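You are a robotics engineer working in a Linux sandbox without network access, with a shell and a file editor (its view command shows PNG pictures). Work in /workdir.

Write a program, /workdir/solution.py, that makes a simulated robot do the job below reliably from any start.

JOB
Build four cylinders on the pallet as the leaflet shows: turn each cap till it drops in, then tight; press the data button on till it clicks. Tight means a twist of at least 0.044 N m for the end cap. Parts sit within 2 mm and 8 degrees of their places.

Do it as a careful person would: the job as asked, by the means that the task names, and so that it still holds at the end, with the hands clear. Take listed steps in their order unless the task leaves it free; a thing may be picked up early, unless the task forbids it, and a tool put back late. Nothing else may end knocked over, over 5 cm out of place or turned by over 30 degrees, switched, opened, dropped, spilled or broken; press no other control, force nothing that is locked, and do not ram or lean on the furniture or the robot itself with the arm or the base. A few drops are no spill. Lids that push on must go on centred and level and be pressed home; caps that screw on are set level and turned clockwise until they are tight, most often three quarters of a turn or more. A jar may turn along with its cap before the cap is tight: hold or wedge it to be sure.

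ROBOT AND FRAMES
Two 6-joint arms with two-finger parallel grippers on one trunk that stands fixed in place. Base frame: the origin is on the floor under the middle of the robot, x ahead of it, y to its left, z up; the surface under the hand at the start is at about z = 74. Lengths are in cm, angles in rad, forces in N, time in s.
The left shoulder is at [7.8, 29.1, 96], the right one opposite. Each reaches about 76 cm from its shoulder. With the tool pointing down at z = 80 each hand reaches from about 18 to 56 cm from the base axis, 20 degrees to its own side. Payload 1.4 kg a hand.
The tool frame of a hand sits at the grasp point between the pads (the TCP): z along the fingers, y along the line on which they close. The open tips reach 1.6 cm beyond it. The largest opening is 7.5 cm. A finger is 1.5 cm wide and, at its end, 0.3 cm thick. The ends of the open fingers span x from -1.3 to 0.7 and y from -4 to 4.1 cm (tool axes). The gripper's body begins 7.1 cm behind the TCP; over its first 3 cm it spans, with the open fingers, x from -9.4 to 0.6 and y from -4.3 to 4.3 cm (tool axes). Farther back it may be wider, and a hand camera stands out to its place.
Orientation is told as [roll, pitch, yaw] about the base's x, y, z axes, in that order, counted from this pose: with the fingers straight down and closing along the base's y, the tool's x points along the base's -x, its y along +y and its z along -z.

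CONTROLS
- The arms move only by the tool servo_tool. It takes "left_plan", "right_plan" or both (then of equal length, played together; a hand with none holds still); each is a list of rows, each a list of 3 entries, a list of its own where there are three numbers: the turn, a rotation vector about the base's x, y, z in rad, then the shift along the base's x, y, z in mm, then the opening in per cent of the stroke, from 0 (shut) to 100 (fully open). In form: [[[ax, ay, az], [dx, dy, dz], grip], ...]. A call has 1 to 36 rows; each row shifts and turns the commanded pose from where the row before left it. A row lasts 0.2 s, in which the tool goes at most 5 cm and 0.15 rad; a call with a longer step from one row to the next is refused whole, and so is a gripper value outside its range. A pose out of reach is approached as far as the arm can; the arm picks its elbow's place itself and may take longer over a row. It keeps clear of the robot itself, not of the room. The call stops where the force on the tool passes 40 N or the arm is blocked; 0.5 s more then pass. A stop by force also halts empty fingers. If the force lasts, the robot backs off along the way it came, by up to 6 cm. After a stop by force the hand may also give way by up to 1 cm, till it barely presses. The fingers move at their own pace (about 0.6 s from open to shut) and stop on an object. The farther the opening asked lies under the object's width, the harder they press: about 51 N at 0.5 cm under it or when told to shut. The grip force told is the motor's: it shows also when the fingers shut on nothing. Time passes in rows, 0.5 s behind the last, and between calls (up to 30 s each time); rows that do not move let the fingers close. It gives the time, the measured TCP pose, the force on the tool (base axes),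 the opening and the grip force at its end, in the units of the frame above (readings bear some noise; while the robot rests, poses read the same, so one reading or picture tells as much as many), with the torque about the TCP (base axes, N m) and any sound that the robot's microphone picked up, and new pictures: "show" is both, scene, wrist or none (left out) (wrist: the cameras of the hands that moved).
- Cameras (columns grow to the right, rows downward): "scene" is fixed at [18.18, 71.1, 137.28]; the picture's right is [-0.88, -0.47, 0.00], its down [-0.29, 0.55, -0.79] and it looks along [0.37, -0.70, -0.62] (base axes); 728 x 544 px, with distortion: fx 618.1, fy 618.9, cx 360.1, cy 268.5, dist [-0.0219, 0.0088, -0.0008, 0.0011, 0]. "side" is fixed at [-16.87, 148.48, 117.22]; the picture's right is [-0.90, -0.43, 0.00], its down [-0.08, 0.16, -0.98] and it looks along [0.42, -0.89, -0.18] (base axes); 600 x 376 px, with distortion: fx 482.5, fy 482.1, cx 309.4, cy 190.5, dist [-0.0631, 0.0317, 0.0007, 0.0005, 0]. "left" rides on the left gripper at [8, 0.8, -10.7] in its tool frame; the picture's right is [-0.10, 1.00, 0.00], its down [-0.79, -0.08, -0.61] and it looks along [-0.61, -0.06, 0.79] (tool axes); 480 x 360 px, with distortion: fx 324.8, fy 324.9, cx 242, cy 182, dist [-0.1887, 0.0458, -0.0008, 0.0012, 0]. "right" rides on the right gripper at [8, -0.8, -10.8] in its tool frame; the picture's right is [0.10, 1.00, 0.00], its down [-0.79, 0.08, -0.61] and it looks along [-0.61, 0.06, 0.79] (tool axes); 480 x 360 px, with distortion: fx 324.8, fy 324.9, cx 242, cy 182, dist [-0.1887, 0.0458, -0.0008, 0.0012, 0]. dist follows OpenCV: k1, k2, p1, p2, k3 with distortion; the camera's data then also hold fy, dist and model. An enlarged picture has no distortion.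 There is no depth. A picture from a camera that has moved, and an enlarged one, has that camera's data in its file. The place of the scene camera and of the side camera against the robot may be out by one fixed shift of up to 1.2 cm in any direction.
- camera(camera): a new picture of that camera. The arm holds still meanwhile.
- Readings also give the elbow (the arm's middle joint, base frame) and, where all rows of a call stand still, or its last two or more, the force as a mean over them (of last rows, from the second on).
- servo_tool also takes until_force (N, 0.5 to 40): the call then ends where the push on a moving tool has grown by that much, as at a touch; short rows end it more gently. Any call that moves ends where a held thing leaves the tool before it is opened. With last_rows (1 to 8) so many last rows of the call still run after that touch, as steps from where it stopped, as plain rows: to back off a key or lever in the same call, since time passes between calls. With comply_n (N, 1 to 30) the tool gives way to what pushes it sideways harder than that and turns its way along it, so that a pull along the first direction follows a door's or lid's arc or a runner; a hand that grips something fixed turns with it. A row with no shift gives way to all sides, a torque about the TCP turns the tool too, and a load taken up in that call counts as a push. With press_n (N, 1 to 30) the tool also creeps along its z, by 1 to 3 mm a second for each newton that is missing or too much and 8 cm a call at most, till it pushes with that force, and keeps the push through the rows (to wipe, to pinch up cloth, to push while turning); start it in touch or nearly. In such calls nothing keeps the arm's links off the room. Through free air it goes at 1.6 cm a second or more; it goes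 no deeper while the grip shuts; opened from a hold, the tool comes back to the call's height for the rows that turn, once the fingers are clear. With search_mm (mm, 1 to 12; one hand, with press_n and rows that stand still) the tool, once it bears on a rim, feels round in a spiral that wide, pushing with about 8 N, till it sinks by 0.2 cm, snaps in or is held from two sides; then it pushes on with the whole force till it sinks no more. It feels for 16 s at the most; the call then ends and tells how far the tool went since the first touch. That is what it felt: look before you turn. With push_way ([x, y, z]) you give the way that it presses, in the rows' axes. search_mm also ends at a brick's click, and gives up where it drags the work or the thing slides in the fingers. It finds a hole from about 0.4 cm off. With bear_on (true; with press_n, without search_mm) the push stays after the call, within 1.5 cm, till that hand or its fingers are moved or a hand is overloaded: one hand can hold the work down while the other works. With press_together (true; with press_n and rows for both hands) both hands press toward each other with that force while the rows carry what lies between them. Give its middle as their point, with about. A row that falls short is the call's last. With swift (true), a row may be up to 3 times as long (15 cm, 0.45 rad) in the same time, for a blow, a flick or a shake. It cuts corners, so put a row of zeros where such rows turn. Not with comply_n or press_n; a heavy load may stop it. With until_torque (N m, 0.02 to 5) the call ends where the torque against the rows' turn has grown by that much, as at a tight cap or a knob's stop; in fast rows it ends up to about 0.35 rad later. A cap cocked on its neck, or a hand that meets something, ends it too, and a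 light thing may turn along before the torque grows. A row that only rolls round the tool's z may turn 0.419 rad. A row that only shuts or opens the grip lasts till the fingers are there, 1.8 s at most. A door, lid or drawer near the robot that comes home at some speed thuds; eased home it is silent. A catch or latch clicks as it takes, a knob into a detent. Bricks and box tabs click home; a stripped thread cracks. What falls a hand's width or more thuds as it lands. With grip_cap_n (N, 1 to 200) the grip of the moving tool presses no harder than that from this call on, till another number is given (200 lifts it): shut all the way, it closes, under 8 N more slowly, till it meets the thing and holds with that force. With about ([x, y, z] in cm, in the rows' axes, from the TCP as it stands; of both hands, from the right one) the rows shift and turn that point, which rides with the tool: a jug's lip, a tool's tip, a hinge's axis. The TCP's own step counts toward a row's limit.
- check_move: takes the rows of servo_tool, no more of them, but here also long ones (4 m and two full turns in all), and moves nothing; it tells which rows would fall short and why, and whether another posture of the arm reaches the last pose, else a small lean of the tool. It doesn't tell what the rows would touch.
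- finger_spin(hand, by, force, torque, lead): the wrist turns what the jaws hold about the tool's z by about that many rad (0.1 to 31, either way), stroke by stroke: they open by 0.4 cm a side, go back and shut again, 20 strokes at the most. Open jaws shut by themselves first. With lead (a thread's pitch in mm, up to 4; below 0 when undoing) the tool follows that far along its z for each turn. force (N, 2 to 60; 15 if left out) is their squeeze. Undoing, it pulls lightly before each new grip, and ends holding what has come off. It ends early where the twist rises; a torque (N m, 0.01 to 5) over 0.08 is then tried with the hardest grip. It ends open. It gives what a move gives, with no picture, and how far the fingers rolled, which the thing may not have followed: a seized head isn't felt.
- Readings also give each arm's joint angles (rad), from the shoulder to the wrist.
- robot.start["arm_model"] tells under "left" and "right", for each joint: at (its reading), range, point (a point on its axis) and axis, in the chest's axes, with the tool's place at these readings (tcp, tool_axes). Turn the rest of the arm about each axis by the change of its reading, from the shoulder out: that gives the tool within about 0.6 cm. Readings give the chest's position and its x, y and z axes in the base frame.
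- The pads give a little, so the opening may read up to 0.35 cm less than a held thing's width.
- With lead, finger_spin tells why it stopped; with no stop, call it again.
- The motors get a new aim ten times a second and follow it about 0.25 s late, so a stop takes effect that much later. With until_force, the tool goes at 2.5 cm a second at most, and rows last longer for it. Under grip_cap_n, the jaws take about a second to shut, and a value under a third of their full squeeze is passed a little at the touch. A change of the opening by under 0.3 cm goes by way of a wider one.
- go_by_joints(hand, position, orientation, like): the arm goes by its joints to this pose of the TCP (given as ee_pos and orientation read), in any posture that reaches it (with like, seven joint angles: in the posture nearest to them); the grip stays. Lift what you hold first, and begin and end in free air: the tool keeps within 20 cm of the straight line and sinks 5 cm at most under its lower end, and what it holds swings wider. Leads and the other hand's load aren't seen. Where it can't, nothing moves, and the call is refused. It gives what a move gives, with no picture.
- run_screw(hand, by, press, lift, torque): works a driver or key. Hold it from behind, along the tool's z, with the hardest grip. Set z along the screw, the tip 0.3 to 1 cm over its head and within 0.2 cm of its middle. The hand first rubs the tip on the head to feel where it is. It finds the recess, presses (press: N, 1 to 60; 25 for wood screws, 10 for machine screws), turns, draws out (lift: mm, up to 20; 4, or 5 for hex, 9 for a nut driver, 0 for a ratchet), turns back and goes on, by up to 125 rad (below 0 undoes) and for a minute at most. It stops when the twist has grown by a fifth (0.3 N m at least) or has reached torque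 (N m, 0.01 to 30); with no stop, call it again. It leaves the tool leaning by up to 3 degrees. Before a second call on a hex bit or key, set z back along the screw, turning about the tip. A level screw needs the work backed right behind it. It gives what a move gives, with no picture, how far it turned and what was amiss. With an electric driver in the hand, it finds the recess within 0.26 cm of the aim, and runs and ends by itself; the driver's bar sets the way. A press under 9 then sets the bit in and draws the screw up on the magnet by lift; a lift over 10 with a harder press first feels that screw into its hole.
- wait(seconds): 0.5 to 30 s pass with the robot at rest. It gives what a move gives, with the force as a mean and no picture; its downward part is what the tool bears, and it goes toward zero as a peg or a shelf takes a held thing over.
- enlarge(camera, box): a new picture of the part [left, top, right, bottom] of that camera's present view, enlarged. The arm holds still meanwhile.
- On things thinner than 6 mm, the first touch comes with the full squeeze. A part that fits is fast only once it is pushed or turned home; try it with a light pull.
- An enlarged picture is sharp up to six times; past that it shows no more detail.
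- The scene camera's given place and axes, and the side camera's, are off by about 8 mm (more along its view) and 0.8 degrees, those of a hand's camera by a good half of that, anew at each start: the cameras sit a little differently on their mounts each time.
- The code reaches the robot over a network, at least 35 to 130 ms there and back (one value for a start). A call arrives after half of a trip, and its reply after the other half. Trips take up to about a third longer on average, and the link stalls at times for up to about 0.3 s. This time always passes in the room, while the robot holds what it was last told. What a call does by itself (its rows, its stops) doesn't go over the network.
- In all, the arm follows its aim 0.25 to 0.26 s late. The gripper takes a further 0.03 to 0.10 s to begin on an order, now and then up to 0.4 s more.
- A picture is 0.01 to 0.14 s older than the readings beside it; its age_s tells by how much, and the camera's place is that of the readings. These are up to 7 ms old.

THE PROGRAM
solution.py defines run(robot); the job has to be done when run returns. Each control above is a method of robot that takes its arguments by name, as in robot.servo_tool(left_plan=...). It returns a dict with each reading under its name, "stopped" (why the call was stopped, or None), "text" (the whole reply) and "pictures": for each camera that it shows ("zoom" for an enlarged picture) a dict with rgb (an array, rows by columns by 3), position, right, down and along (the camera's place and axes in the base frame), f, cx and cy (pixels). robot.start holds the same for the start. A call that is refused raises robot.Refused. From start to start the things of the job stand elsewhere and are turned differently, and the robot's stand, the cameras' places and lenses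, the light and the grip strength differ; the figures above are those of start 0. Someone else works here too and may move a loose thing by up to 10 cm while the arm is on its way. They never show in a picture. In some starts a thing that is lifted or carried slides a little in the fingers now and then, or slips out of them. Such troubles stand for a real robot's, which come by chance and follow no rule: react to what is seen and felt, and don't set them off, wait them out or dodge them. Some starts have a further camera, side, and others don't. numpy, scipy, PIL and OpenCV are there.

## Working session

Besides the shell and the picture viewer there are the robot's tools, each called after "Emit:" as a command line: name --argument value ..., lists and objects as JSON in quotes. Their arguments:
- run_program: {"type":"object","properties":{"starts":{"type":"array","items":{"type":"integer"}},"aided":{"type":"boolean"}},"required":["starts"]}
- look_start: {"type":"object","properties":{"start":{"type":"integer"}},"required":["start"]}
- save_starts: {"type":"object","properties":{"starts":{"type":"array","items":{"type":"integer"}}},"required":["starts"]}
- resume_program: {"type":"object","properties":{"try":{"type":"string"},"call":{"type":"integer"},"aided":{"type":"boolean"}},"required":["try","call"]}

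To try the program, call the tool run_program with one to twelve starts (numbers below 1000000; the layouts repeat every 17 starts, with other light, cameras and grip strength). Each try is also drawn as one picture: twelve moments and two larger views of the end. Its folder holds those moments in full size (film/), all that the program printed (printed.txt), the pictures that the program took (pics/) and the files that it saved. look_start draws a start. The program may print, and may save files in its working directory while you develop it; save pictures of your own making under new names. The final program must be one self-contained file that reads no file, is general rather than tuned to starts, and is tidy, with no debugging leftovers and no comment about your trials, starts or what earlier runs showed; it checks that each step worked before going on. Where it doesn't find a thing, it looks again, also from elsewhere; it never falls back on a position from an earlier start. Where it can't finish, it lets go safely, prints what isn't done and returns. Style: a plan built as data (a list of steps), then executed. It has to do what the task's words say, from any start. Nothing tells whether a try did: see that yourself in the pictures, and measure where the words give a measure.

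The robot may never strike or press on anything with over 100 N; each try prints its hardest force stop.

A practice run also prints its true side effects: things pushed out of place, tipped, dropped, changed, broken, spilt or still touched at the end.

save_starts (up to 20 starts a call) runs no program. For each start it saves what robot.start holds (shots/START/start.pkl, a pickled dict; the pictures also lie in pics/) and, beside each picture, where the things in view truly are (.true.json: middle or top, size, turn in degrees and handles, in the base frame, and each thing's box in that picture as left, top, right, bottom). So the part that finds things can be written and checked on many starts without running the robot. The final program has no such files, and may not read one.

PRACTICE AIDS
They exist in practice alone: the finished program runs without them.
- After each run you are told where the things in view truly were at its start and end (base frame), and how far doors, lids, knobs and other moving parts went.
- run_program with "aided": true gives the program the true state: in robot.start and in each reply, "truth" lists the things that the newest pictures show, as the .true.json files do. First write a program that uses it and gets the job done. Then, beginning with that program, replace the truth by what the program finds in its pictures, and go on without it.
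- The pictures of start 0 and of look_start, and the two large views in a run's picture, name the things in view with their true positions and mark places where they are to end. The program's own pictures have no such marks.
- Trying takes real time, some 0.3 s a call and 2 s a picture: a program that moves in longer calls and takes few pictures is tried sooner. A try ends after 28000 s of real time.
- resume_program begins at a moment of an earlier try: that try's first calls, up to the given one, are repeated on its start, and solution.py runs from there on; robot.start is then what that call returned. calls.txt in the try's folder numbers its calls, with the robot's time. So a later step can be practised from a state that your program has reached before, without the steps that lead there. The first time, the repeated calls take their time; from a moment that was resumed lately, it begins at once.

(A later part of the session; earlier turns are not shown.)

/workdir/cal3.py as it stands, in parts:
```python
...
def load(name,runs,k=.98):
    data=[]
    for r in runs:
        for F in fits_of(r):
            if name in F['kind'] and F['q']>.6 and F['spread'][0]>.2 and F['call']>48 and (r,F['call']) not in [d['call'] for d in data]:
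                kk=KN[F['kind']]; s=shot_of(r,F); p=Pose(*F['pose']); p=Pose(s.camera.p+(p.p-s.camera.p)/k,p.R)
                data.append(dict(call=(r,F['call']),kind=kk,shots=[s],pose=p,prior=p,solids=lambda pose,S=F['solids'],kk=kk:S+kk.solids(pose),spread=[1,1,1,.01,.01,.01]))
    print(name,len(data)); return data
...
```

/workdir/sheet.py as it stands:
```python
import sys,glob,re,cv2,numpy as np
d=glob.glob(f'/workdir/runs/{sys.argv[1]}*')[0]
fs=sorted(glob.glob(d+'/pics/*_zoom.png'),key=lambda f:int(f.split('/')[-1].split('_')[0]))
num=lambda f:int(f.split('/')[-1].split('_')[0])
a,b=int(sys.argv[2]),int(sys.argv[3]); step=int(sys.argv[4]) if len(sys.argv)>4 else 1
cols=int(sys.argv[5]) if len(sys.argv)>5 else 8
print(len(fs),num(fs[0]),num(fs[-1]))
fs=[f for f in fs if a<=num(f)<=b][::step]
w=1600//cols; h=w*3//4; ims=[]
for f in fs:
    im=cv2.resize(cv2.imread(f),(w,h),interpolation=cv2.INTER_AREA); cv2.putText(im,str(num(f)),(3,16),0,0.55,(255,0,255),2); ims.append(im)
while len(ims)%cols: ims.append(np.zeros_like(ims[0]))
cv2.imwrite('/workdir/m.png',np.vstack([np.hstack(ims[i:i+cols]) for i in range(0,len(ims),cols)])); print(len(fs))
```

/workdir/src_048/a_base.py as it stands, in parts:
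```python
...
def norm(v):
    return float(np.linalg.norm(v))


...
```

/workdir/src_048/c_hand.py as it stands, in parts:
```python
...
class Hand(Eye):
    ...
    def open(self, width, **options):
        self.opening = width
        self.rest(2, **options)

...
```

View /workdir/ends.png

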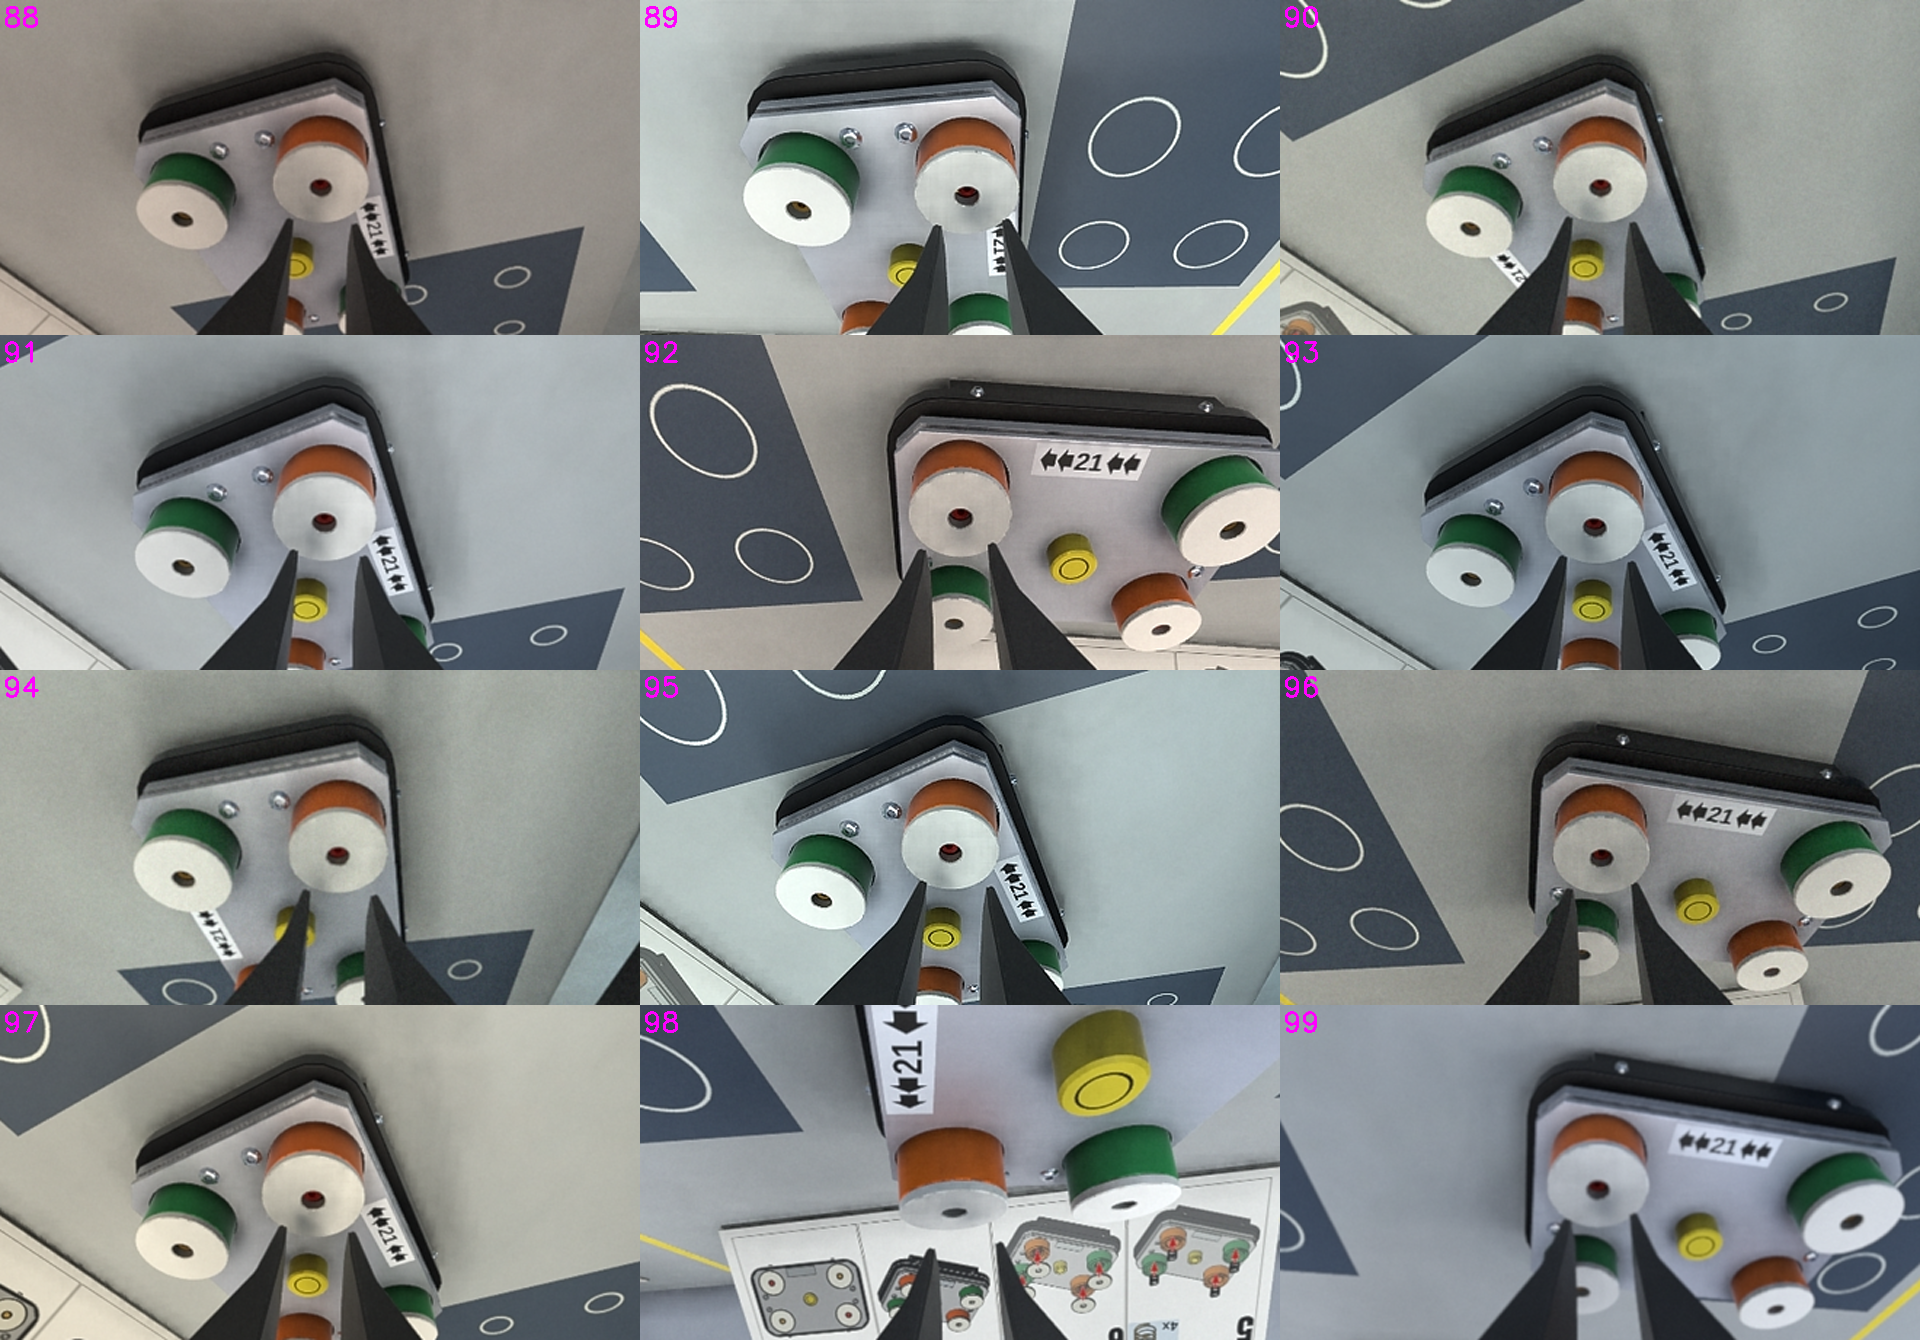

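View /workdir/m.png

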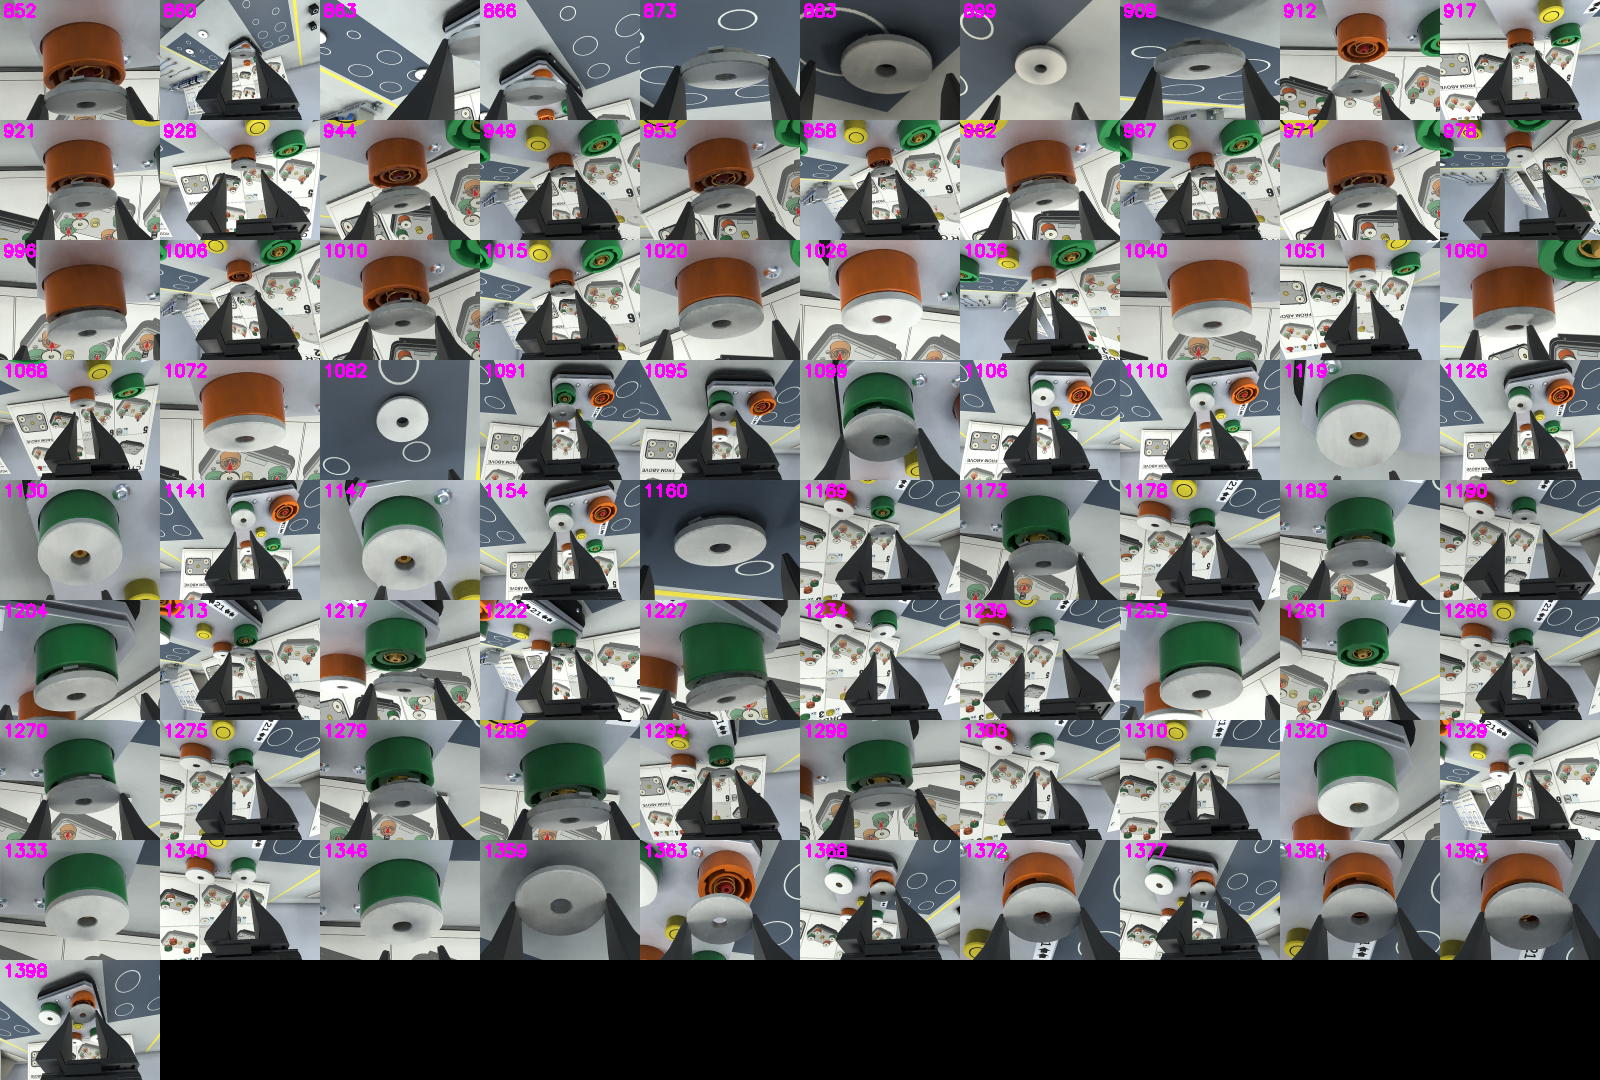

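```bash
cd /workdir && python3 - <<'EOF'
import cv2,numpy as np,json
ims=[]
for n in (1128,1132,1137,1145,1152,1156):
    im=cv2.resize(cv2.imread(f'runs/048_start99/pics/{n}_zoom.png'),(640,480),interpolation=cv2.INTER_CUBIC)
    im=np.clip(255*(im/255.0)**0.6,0,255).astype(np.uint8)
    cv2.putText(im,str(n),(3,26),0,0.9,(255,0,255),2); ims.append(im)
    j=json.load(open(f'runs/048_start99/pics/{n}_zoom.json')); print(n,j.get('position'),j.get('along'))
cv2.imwrite('m.png',np.vstack([np.hstack(ims[:3]),np.hstack(ims[3:])]))
EOF
```

```text
1128 [28.11, 4.67, 86.3] [0.4412, -0.6558, -0.6126]
1132 [28.14, 4.75, 87.08] [0.428, -0.6575, -0.6201]
1137 [18.87, 24.93, 107.49] [0.7257, -0.4333, -0.5344]
1145 [30.47, 8.01, 86.06] [0.5226, -0.5987, -0.607]
1152 [30.16, 7.85, 87.18] [0.5208, -0.5898, -0.6172]
1156 [37.48, 12.52, 93.5] [0.7462, 0.2532, -0.6157]
```

View /workdir/m.png

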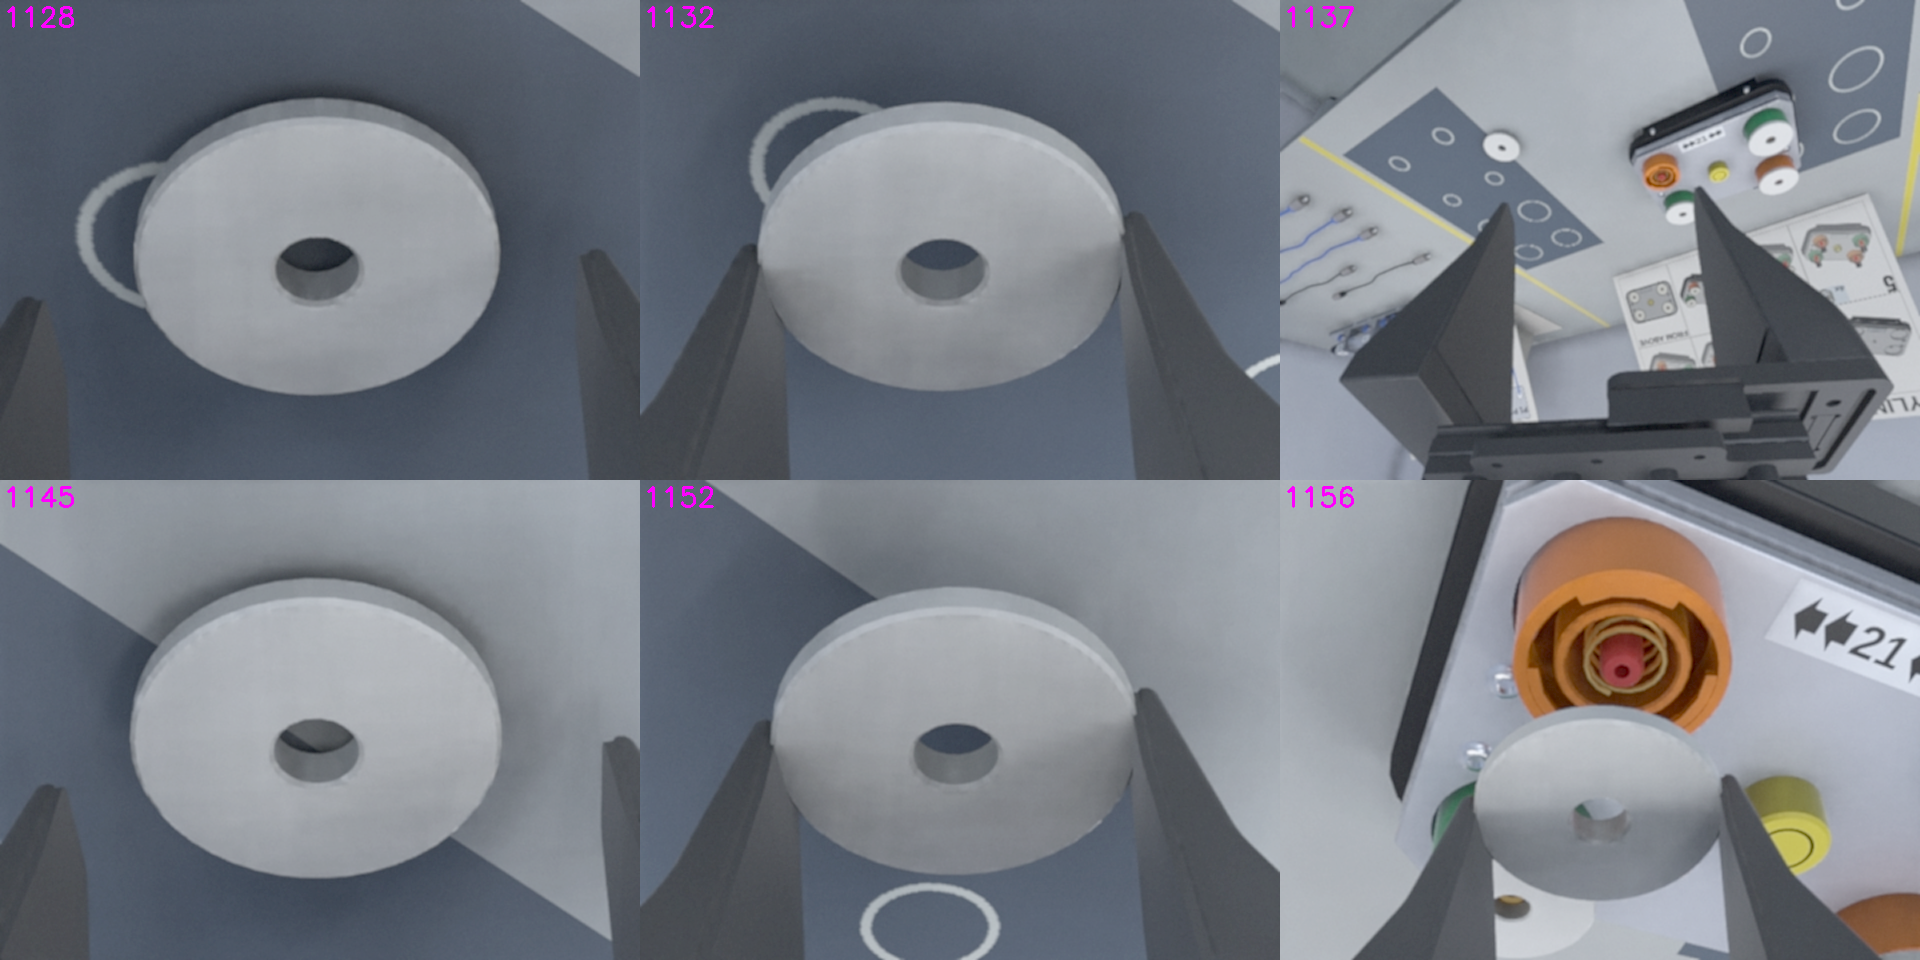

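```bash
cd /workdir && cat > an24.py <<'EOF'
import re,glob,numpy as np,collections
rec=collections.defaultdict(list)
for f in sorted(glob.glob('runs/04[347]*/log.txt')):
    kind=None; seq=[]; cur=None
    def flush():
        if cur and len(cur[2])>1: rec[cur[0]].append(cur)
    for l in open(f):
        m=re.match(r'\[(\d+) \d+s\] STEP \d+ (.*?) (at|on) ',l)
        if m: kind=m[2]
        if 'grip_cap_n' in l: flush(); cur=[kind,f.split('/')[1]+':'+l[1:l.index(' ')],[],'table' if float(re.search(r'-> \[.*?,.*?,(.*?)\]',l)[1])<79 else 'pallet']
        m=re.match(r'\[(\d+) \d+s\] grip \[(.*?)\] \[(.*?)\] (\S+)',l)
        if m and cur: cur[2].append(eval(m[2])+eval(m[3]))
    flush()
for k,v in rec.items():
    for where in ('table','pallet'):
        w=[c for c in v if c[3]==where]
        if not w: continue
        first=np.array([c[2][0] for c in w]); sec=np.array([c[2][1] for c in w]); d=sec-first
        print(k,where,len(w),'first z',np.percentile(first[:,2],[0,5,50,95,100]).round(2),'dz',np.percentile(d[:,2],[0,5,50,95,100]).round(2),'dx',np.percentile(d[:,0],[0,5,50,95,100]).round(2))
        for c,e in zip(w,d):
            if np.linalg.norm(e[:3])>0.25: print('    ',c[1],c[2][0],c[2][1],c[2][-1])
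EOF
python3 an24.py
```

```text
data button table 42 first z [1.3  1.38 1.5  1.66 1.78] dz [-0.02 -0.02  0.04  0.06  0.08] dx [-0.05 -0.03 -0.02  0.01  0.02]
wide-bore barrel table 85 first z [1.06 1.32 1.52 1.67 1.69] dz [-0.24 -0.02  0.01  0.05  0.31] dx [-0.07 -0.03 -0.01  0.03  0.18]
     043_start66:167 (0.51, -0.01, 1.55, -0.4, 0.01, -0.92) (0.63, -0.01, 1.86, -0.36, 0.0, -0.93) (0.7, -0.0, 1.75, -0.36, 0.0, -0.93)
     047_start82:251 (0.48, 0.0, 1.32, -0.73, -0.01, -0.68) (0.66, 0.05, 1.08, -0.74, -0.0, -0.68) (0.66, 0.05, 1.08, -0.74, -0.0, -0.68)
narrow-bore barrel table 81 first z [1.26 1.37 1.5  1.67 1.77] dz [-0.07 -0.04  0.01  0.04  0.39] dx [-0.06 -0.01  0.    0.04  0.12]
     043_start43:193 (0.15, -0.01, 1.44, -0.19, -0.0, -0.98) (0.2, -0.01, 1.83, -0.17, -0.0, -0.98) (0.26, -0.0, 1.75, -0.18, -0.0, -0.98)
     047_start82:175 (0.19, -0.0, 1.45, -0.3, -0.0, -0.95) (0.31, -0.01, 1.77, -0.3, -0.0, -0.95) (0.35, -0.0, 1.72, -0.31, 0.0, -0.95)
large piston table 76 first z [1.1  1.27 1.48 1.67 1.91] dz [-0.04 -0.02  0.04  0.08  0.21] dx [-0.09 -0.04 -0.01  0.03  0.04]
small piston table 81 first z [0.99 1.27 1.51 1.73 1.92] dz [-0.12 -0.06  0.04  0.12  0.35] dx [-0.25 -0.07 -0.01  0.05  0.12]
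     047_start73:526 (0.2, -0.01, 0.99, -0.21, 0.01, -0.98) (-0.05, 0.01, 1.34, -0.19, -0.0, -0.98) (0.02, 0.01, 1.22, -0.18, -0.0, -0.98)
spring table 158 first z [1.18 1.34 1.54 1.7  1.9 ] dz [-0.04 -0.02  0.03  0.08  0.17] dx [-0.08 -0.03 -0.01  0.02  0.05]
end cap table 188 first z [1.26 1.35 1.51 1.64 1.78] dz [-0.1  -0.04  0.01  0.06  0.14] dx [-0.1  -0.03  0.    0.03  0.07]
end cap pallet 177 first z [1.21 1.43 1.6  1.83 1.98] dz [-0.12 -0.04  0.    0.04  0.09] dx [-0.07 -0.02  0.    0.02  0.07]
```

```bash
cd /workdir && head -130 runs/048_start91/calls.txt | awk '{printf "%s:%s:%s ",$1,$2,substr($4,1,1)}'; python3 sheet.py 048_start91 45 150 1 8; cp m.png m91.png; python3 sheet.py 048_start95 380 700 2 10
```

```text
1:3.4:s 2:6.2:s 3:7.0:s 4:8.2:s 5:8.3:e 6:9.7:s 7:9.8:e 8:11.0:s 9:11.9:s 10:12.9:s 11:13.0:e 12:14.4:s 13:14.5:e 14:15.7:s 15:15.8:e 16:16.3:e 17:19.6:s 18:19.7:e 19:19.8:e 20:20.1:e 21:20.7:e 22:20.9:e 23:21.1:e 24:21.2:e 25:21.4:e 26:22.2:e 27:22.6:e 28:22.7:e 29:22.9:e 30:23.2:e 31:23.8:e 32:24.2:e 33:24.3:e 34:24.5:e 35:25.0:e 36:25.1:e 37:26.1:e 38:26.6:e 39:26.8:e 40:27.1:e 41:27.9:e 42:28.0:e 43:28.2:e 44:28.9:e 45:29.7:e 46:29.9:e 47:30.5:e 48:31.0:e 49:31.5:e 50:32.0:e 51:32.8:e 52:36.2:s 53:39.3:s 54:39.4:e 55:39.5:e 56:39.8:e 57:40.6:e 58:40.9:e 59:41.0:e 60:41.9:e 61:42.3:e 62:42.7:e 63:43.2:e 64:43.4:e 65:43.9:e 66:44.3:e 67:44.4:e 68:44.9:e 69:45.1:e 70:45.5:e 71:45.8:e 72:46.1:e 73:46.5:e 74:49.4:s 75:49.5:e 76:49.7:e 77:50.0:e 78:50.6:e 79:51.2:e 80:52.1:e 81:52.6:e 82:56.5:s 83:56.6:e 84:58.1:s 85:58.2:e 86:59.5:s 87:60.3:s 88:61.1:s 89:61.9:s 90:62.7:s 91:63.5:s 92:64.4:s 93:65.2:s 94:66.0:s 95:66.8:s 96:67.6:s 97:68.8:s 98:71.0:s 99:73.0:s 100:73.1:e 101:73.3:e 102:73.5:e 103:73.7:e 104:73.8:e 105:73.9:e 106:74.0:e 107:74.2:e 108:74.3:e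 109:74.4:e 110:74.5:e 111:77.6:s 112:80.0:s 113:80.1:e 114:80.3:e 115:80.5:e 116:80.7:e 117:80.8:e 118:80.9:e 119:81.0:e 120:81.2:e 121:81.3:e 122:81.4:e 123:84.6:s 124:88.3:s 125:88.4:e 126:89.8:s 127:89.9:e 128:91.0:s 129:93.0:s 130:93.8:s 563 6 1086
64
704 6 1338
92
```

View /workdir/m91.png

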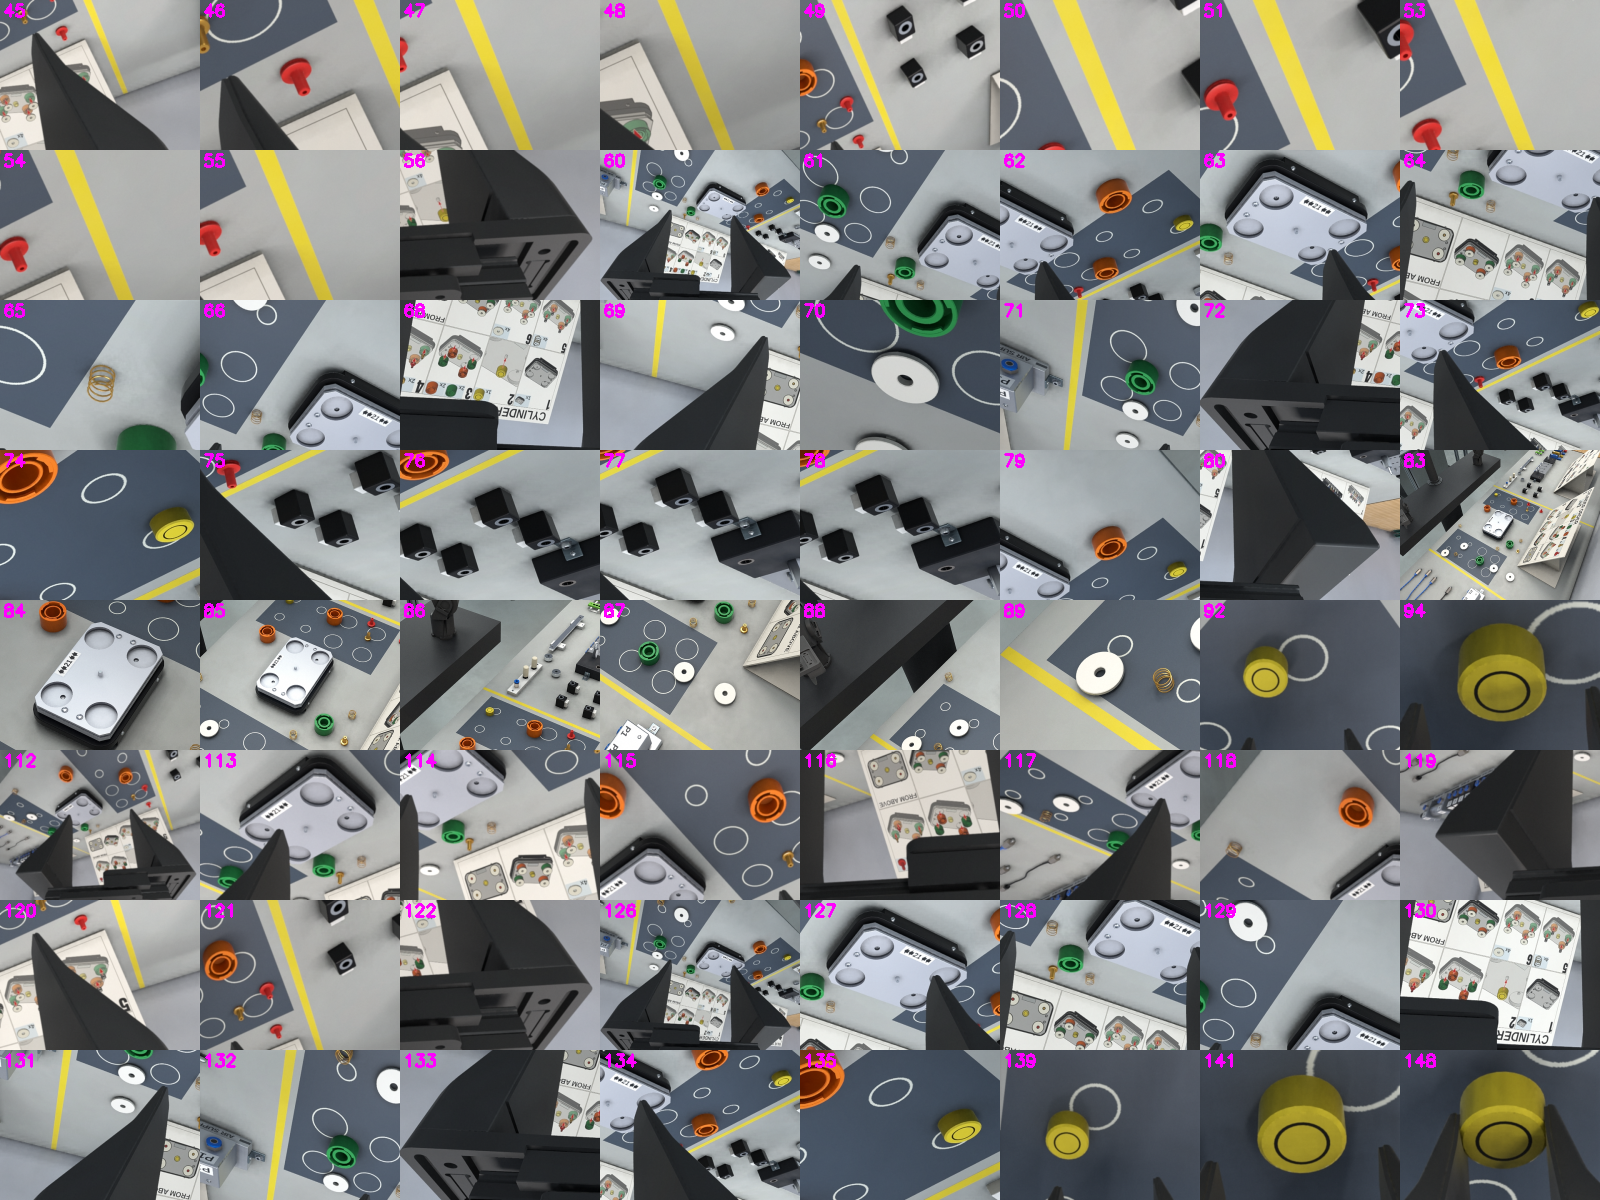

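View /workdir/m.png

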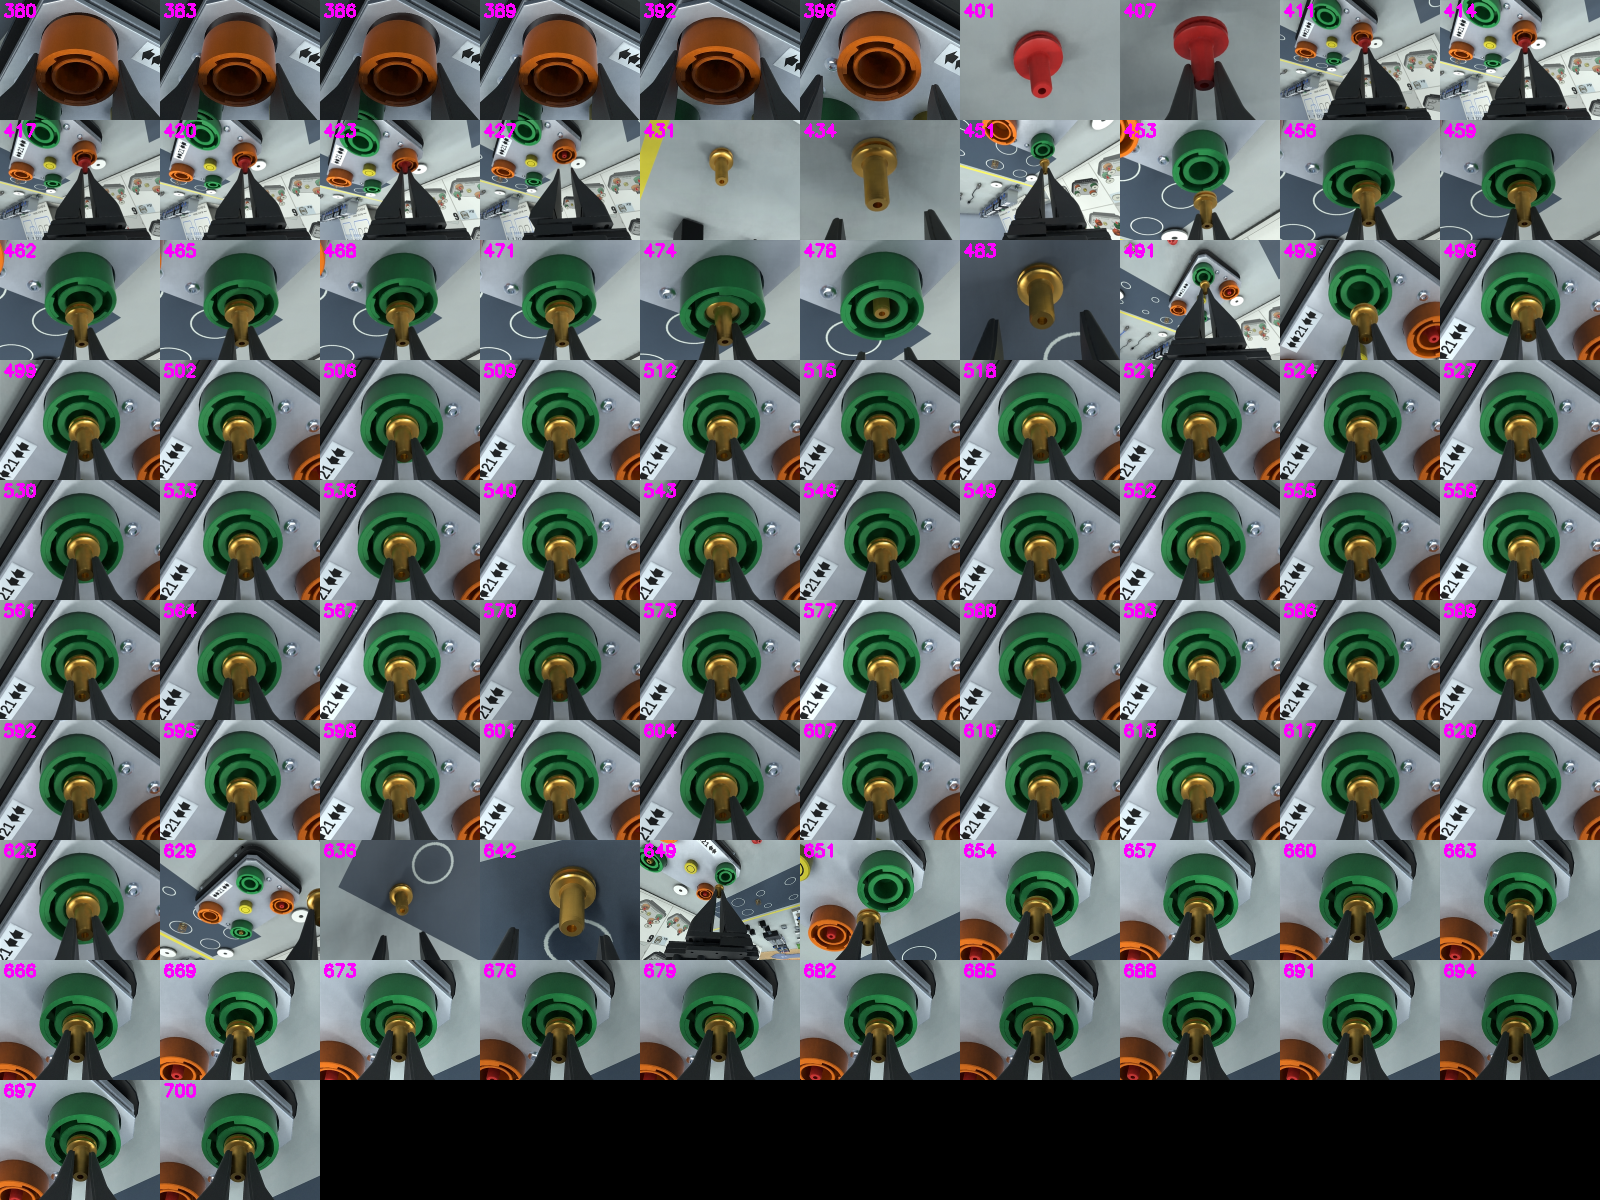

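```bash
cd /workdir && cat t20.py | head -60; echo ------; cat t5.py | head -50; echo -----; cat offline.py | head -40
```

```text
exec(open('offline.py').read())
r='044_start52'
for c in (876,):
    Fs=[f for f in fits_of(r) if f['call']==c and f['kind']=='end cap']
    s=shot_of(r,Fs[0]); home=Fs[0]['guess'][0]
    ms=[fit_part(s,CAP,Pose(home+UP*0.37+a),[0.1,0.1,0.4,0.04,0.04,1.0],0.5,Fs[0]['solids']) for a in (*circle(0.6,0,8),*circle(1.1,0))]
    m=max(ms,key=lambda m:m.weight); print(m.pose.p-home,m.quality,m.samples,np.degrees(m.pose.axis[:2]),has_its_look(s,CAP,m.pose))
------
from offline import *; import time
NAMES={k.name:k for k in KINDS}; NAMES['coil spring']=SPRING
for n in range(17):
    S=pickle.load(open(f'shots/{n}/start.pkl','rb'))
    class R: start=S
    H=[Hand(R,'left'),Hand(R,'right')]; T={}
    for g in glob.glob(f'shots/{n}/pics/*.true.json'):
        d=json.load(open(g)); d=d['things'] if isinstance(d,dict) else d
        for t in d: T[tuple(t['centre'])]=t
    T=list(T.values()); p=[t for t in T if 'pallet' in t['name']][0]; pal=Pose([*p['centre'][:2],PLATE],rot(UP*np.radians(p['yaw'])))
    L=[Loose(NAMES[t['name']],np.r_[t['centre'][:2],TABLE]) for t in T if t is not p]; filled=[[] for _ in range(5)]; out=[]; t0=time.time()
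    for kind,i in [(WIDE_BARREL,0),(WIDE_BARREL,1),(NARROW_BARREL,2),(NARROW_BARREL,3),(LARGE_PISTON,0),(LARGE_PISTON,1),(SMALL_PISTON,2),(SMALL_PISTON,3)]+[(SPRING,i) for i in range(4)]+[(CAP,i) for i in range(4)]:
        room=Room(pal,filled,L); end=pal@np.r_[POCKETS[i],kind.seat]
        C=[(w[0],l) for l in L if l.kind is kind for w in [room.carries(H,kind,l.place,end)] if w]
        if C:
            w,l=min(C,key=lambda c:c[0].cost); out.append(f"{w.hand.name[0]}{w.lean:.1f}/{w.cost:.1f}"); L.remove(l)
        else:
            l=[l for l in L if l.kind is kind]; out.append('RELAY' if l else '-'); L=[x for x in L if x not in l[:1]]
        filled[i].append(kind)
    print(n,' '.join(out),round(time.time()-t0))
-----
"""helpers to use src/ offline"""
import glob,json,pickle,os
src=''.join(open(f).read() for f in sorted(glob.glob('/workdir/src/[a-z]_*.py')))
exec(compile(src,'src','exec'))
def pic(run,n):
    f=glob.glob(f'{run}/pics/{n:03d}_*.json')[0]; p=json.load(open(f)); p['rgb']=cv2.imread(f[:-4]+'png')[:,:,::-1]; return p
def campose(p):
    u,_,v=np.linalg.svd(np.array([p[a] for a in ('right','down','along')]).T); return Pose(p['position'],u@v)
def draw(shot,outline,pose,solids=(),image=None,k=2):
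    im=cv2.resize(shot.rgb,None,fx=k,fy=k).astype(np.uint8)[:,:,::-1].copy()
    pts,px,n,c=visible_part(shot,outline,pose,solids)
    if len(px):
        d=nearest_edges(shot.rgb if image is None else image,px,n,c,2.5)
        for a,e in zip(px,d): cv2.circle(im,tuple(int(q) for q in (a*k+(k-1)/2).round()),k,(255,255,0) if abs(e)<1.1 else (255,0,255),-1)
    return im
def rundir(r): return sorted(glob.glob(f'/workdir/runs/{r}*'),key=len)[0]
@functools.lru_cache(None)
def picmap(r):
    d=rundir(r); calls=[int(l.split()[0]) for l in open(d+'/calls.txt') if l.split()[-1]=='enlarge']; pics=sorted(glob.glob(d+'/pics/*_zoom.json'),key=lambda f:int(os.path.basename(f).split('_')[0]))
    return dict(zip(calls[::-1],pics[::-1]))
def shot_of(r,F):
    f=picmap(r)[F['call']]; p=json.load(open(f)); p['rgb']=cv2.imread(f[:-4]+'png')[:,:,::-1]; return Shot(p,Pose(*F['cam']))
def fits_of(r): return pickle.load(open(rundir(r)+'/fits.pkl','rb'))
KN={k.name:k for k in KINDS}
```

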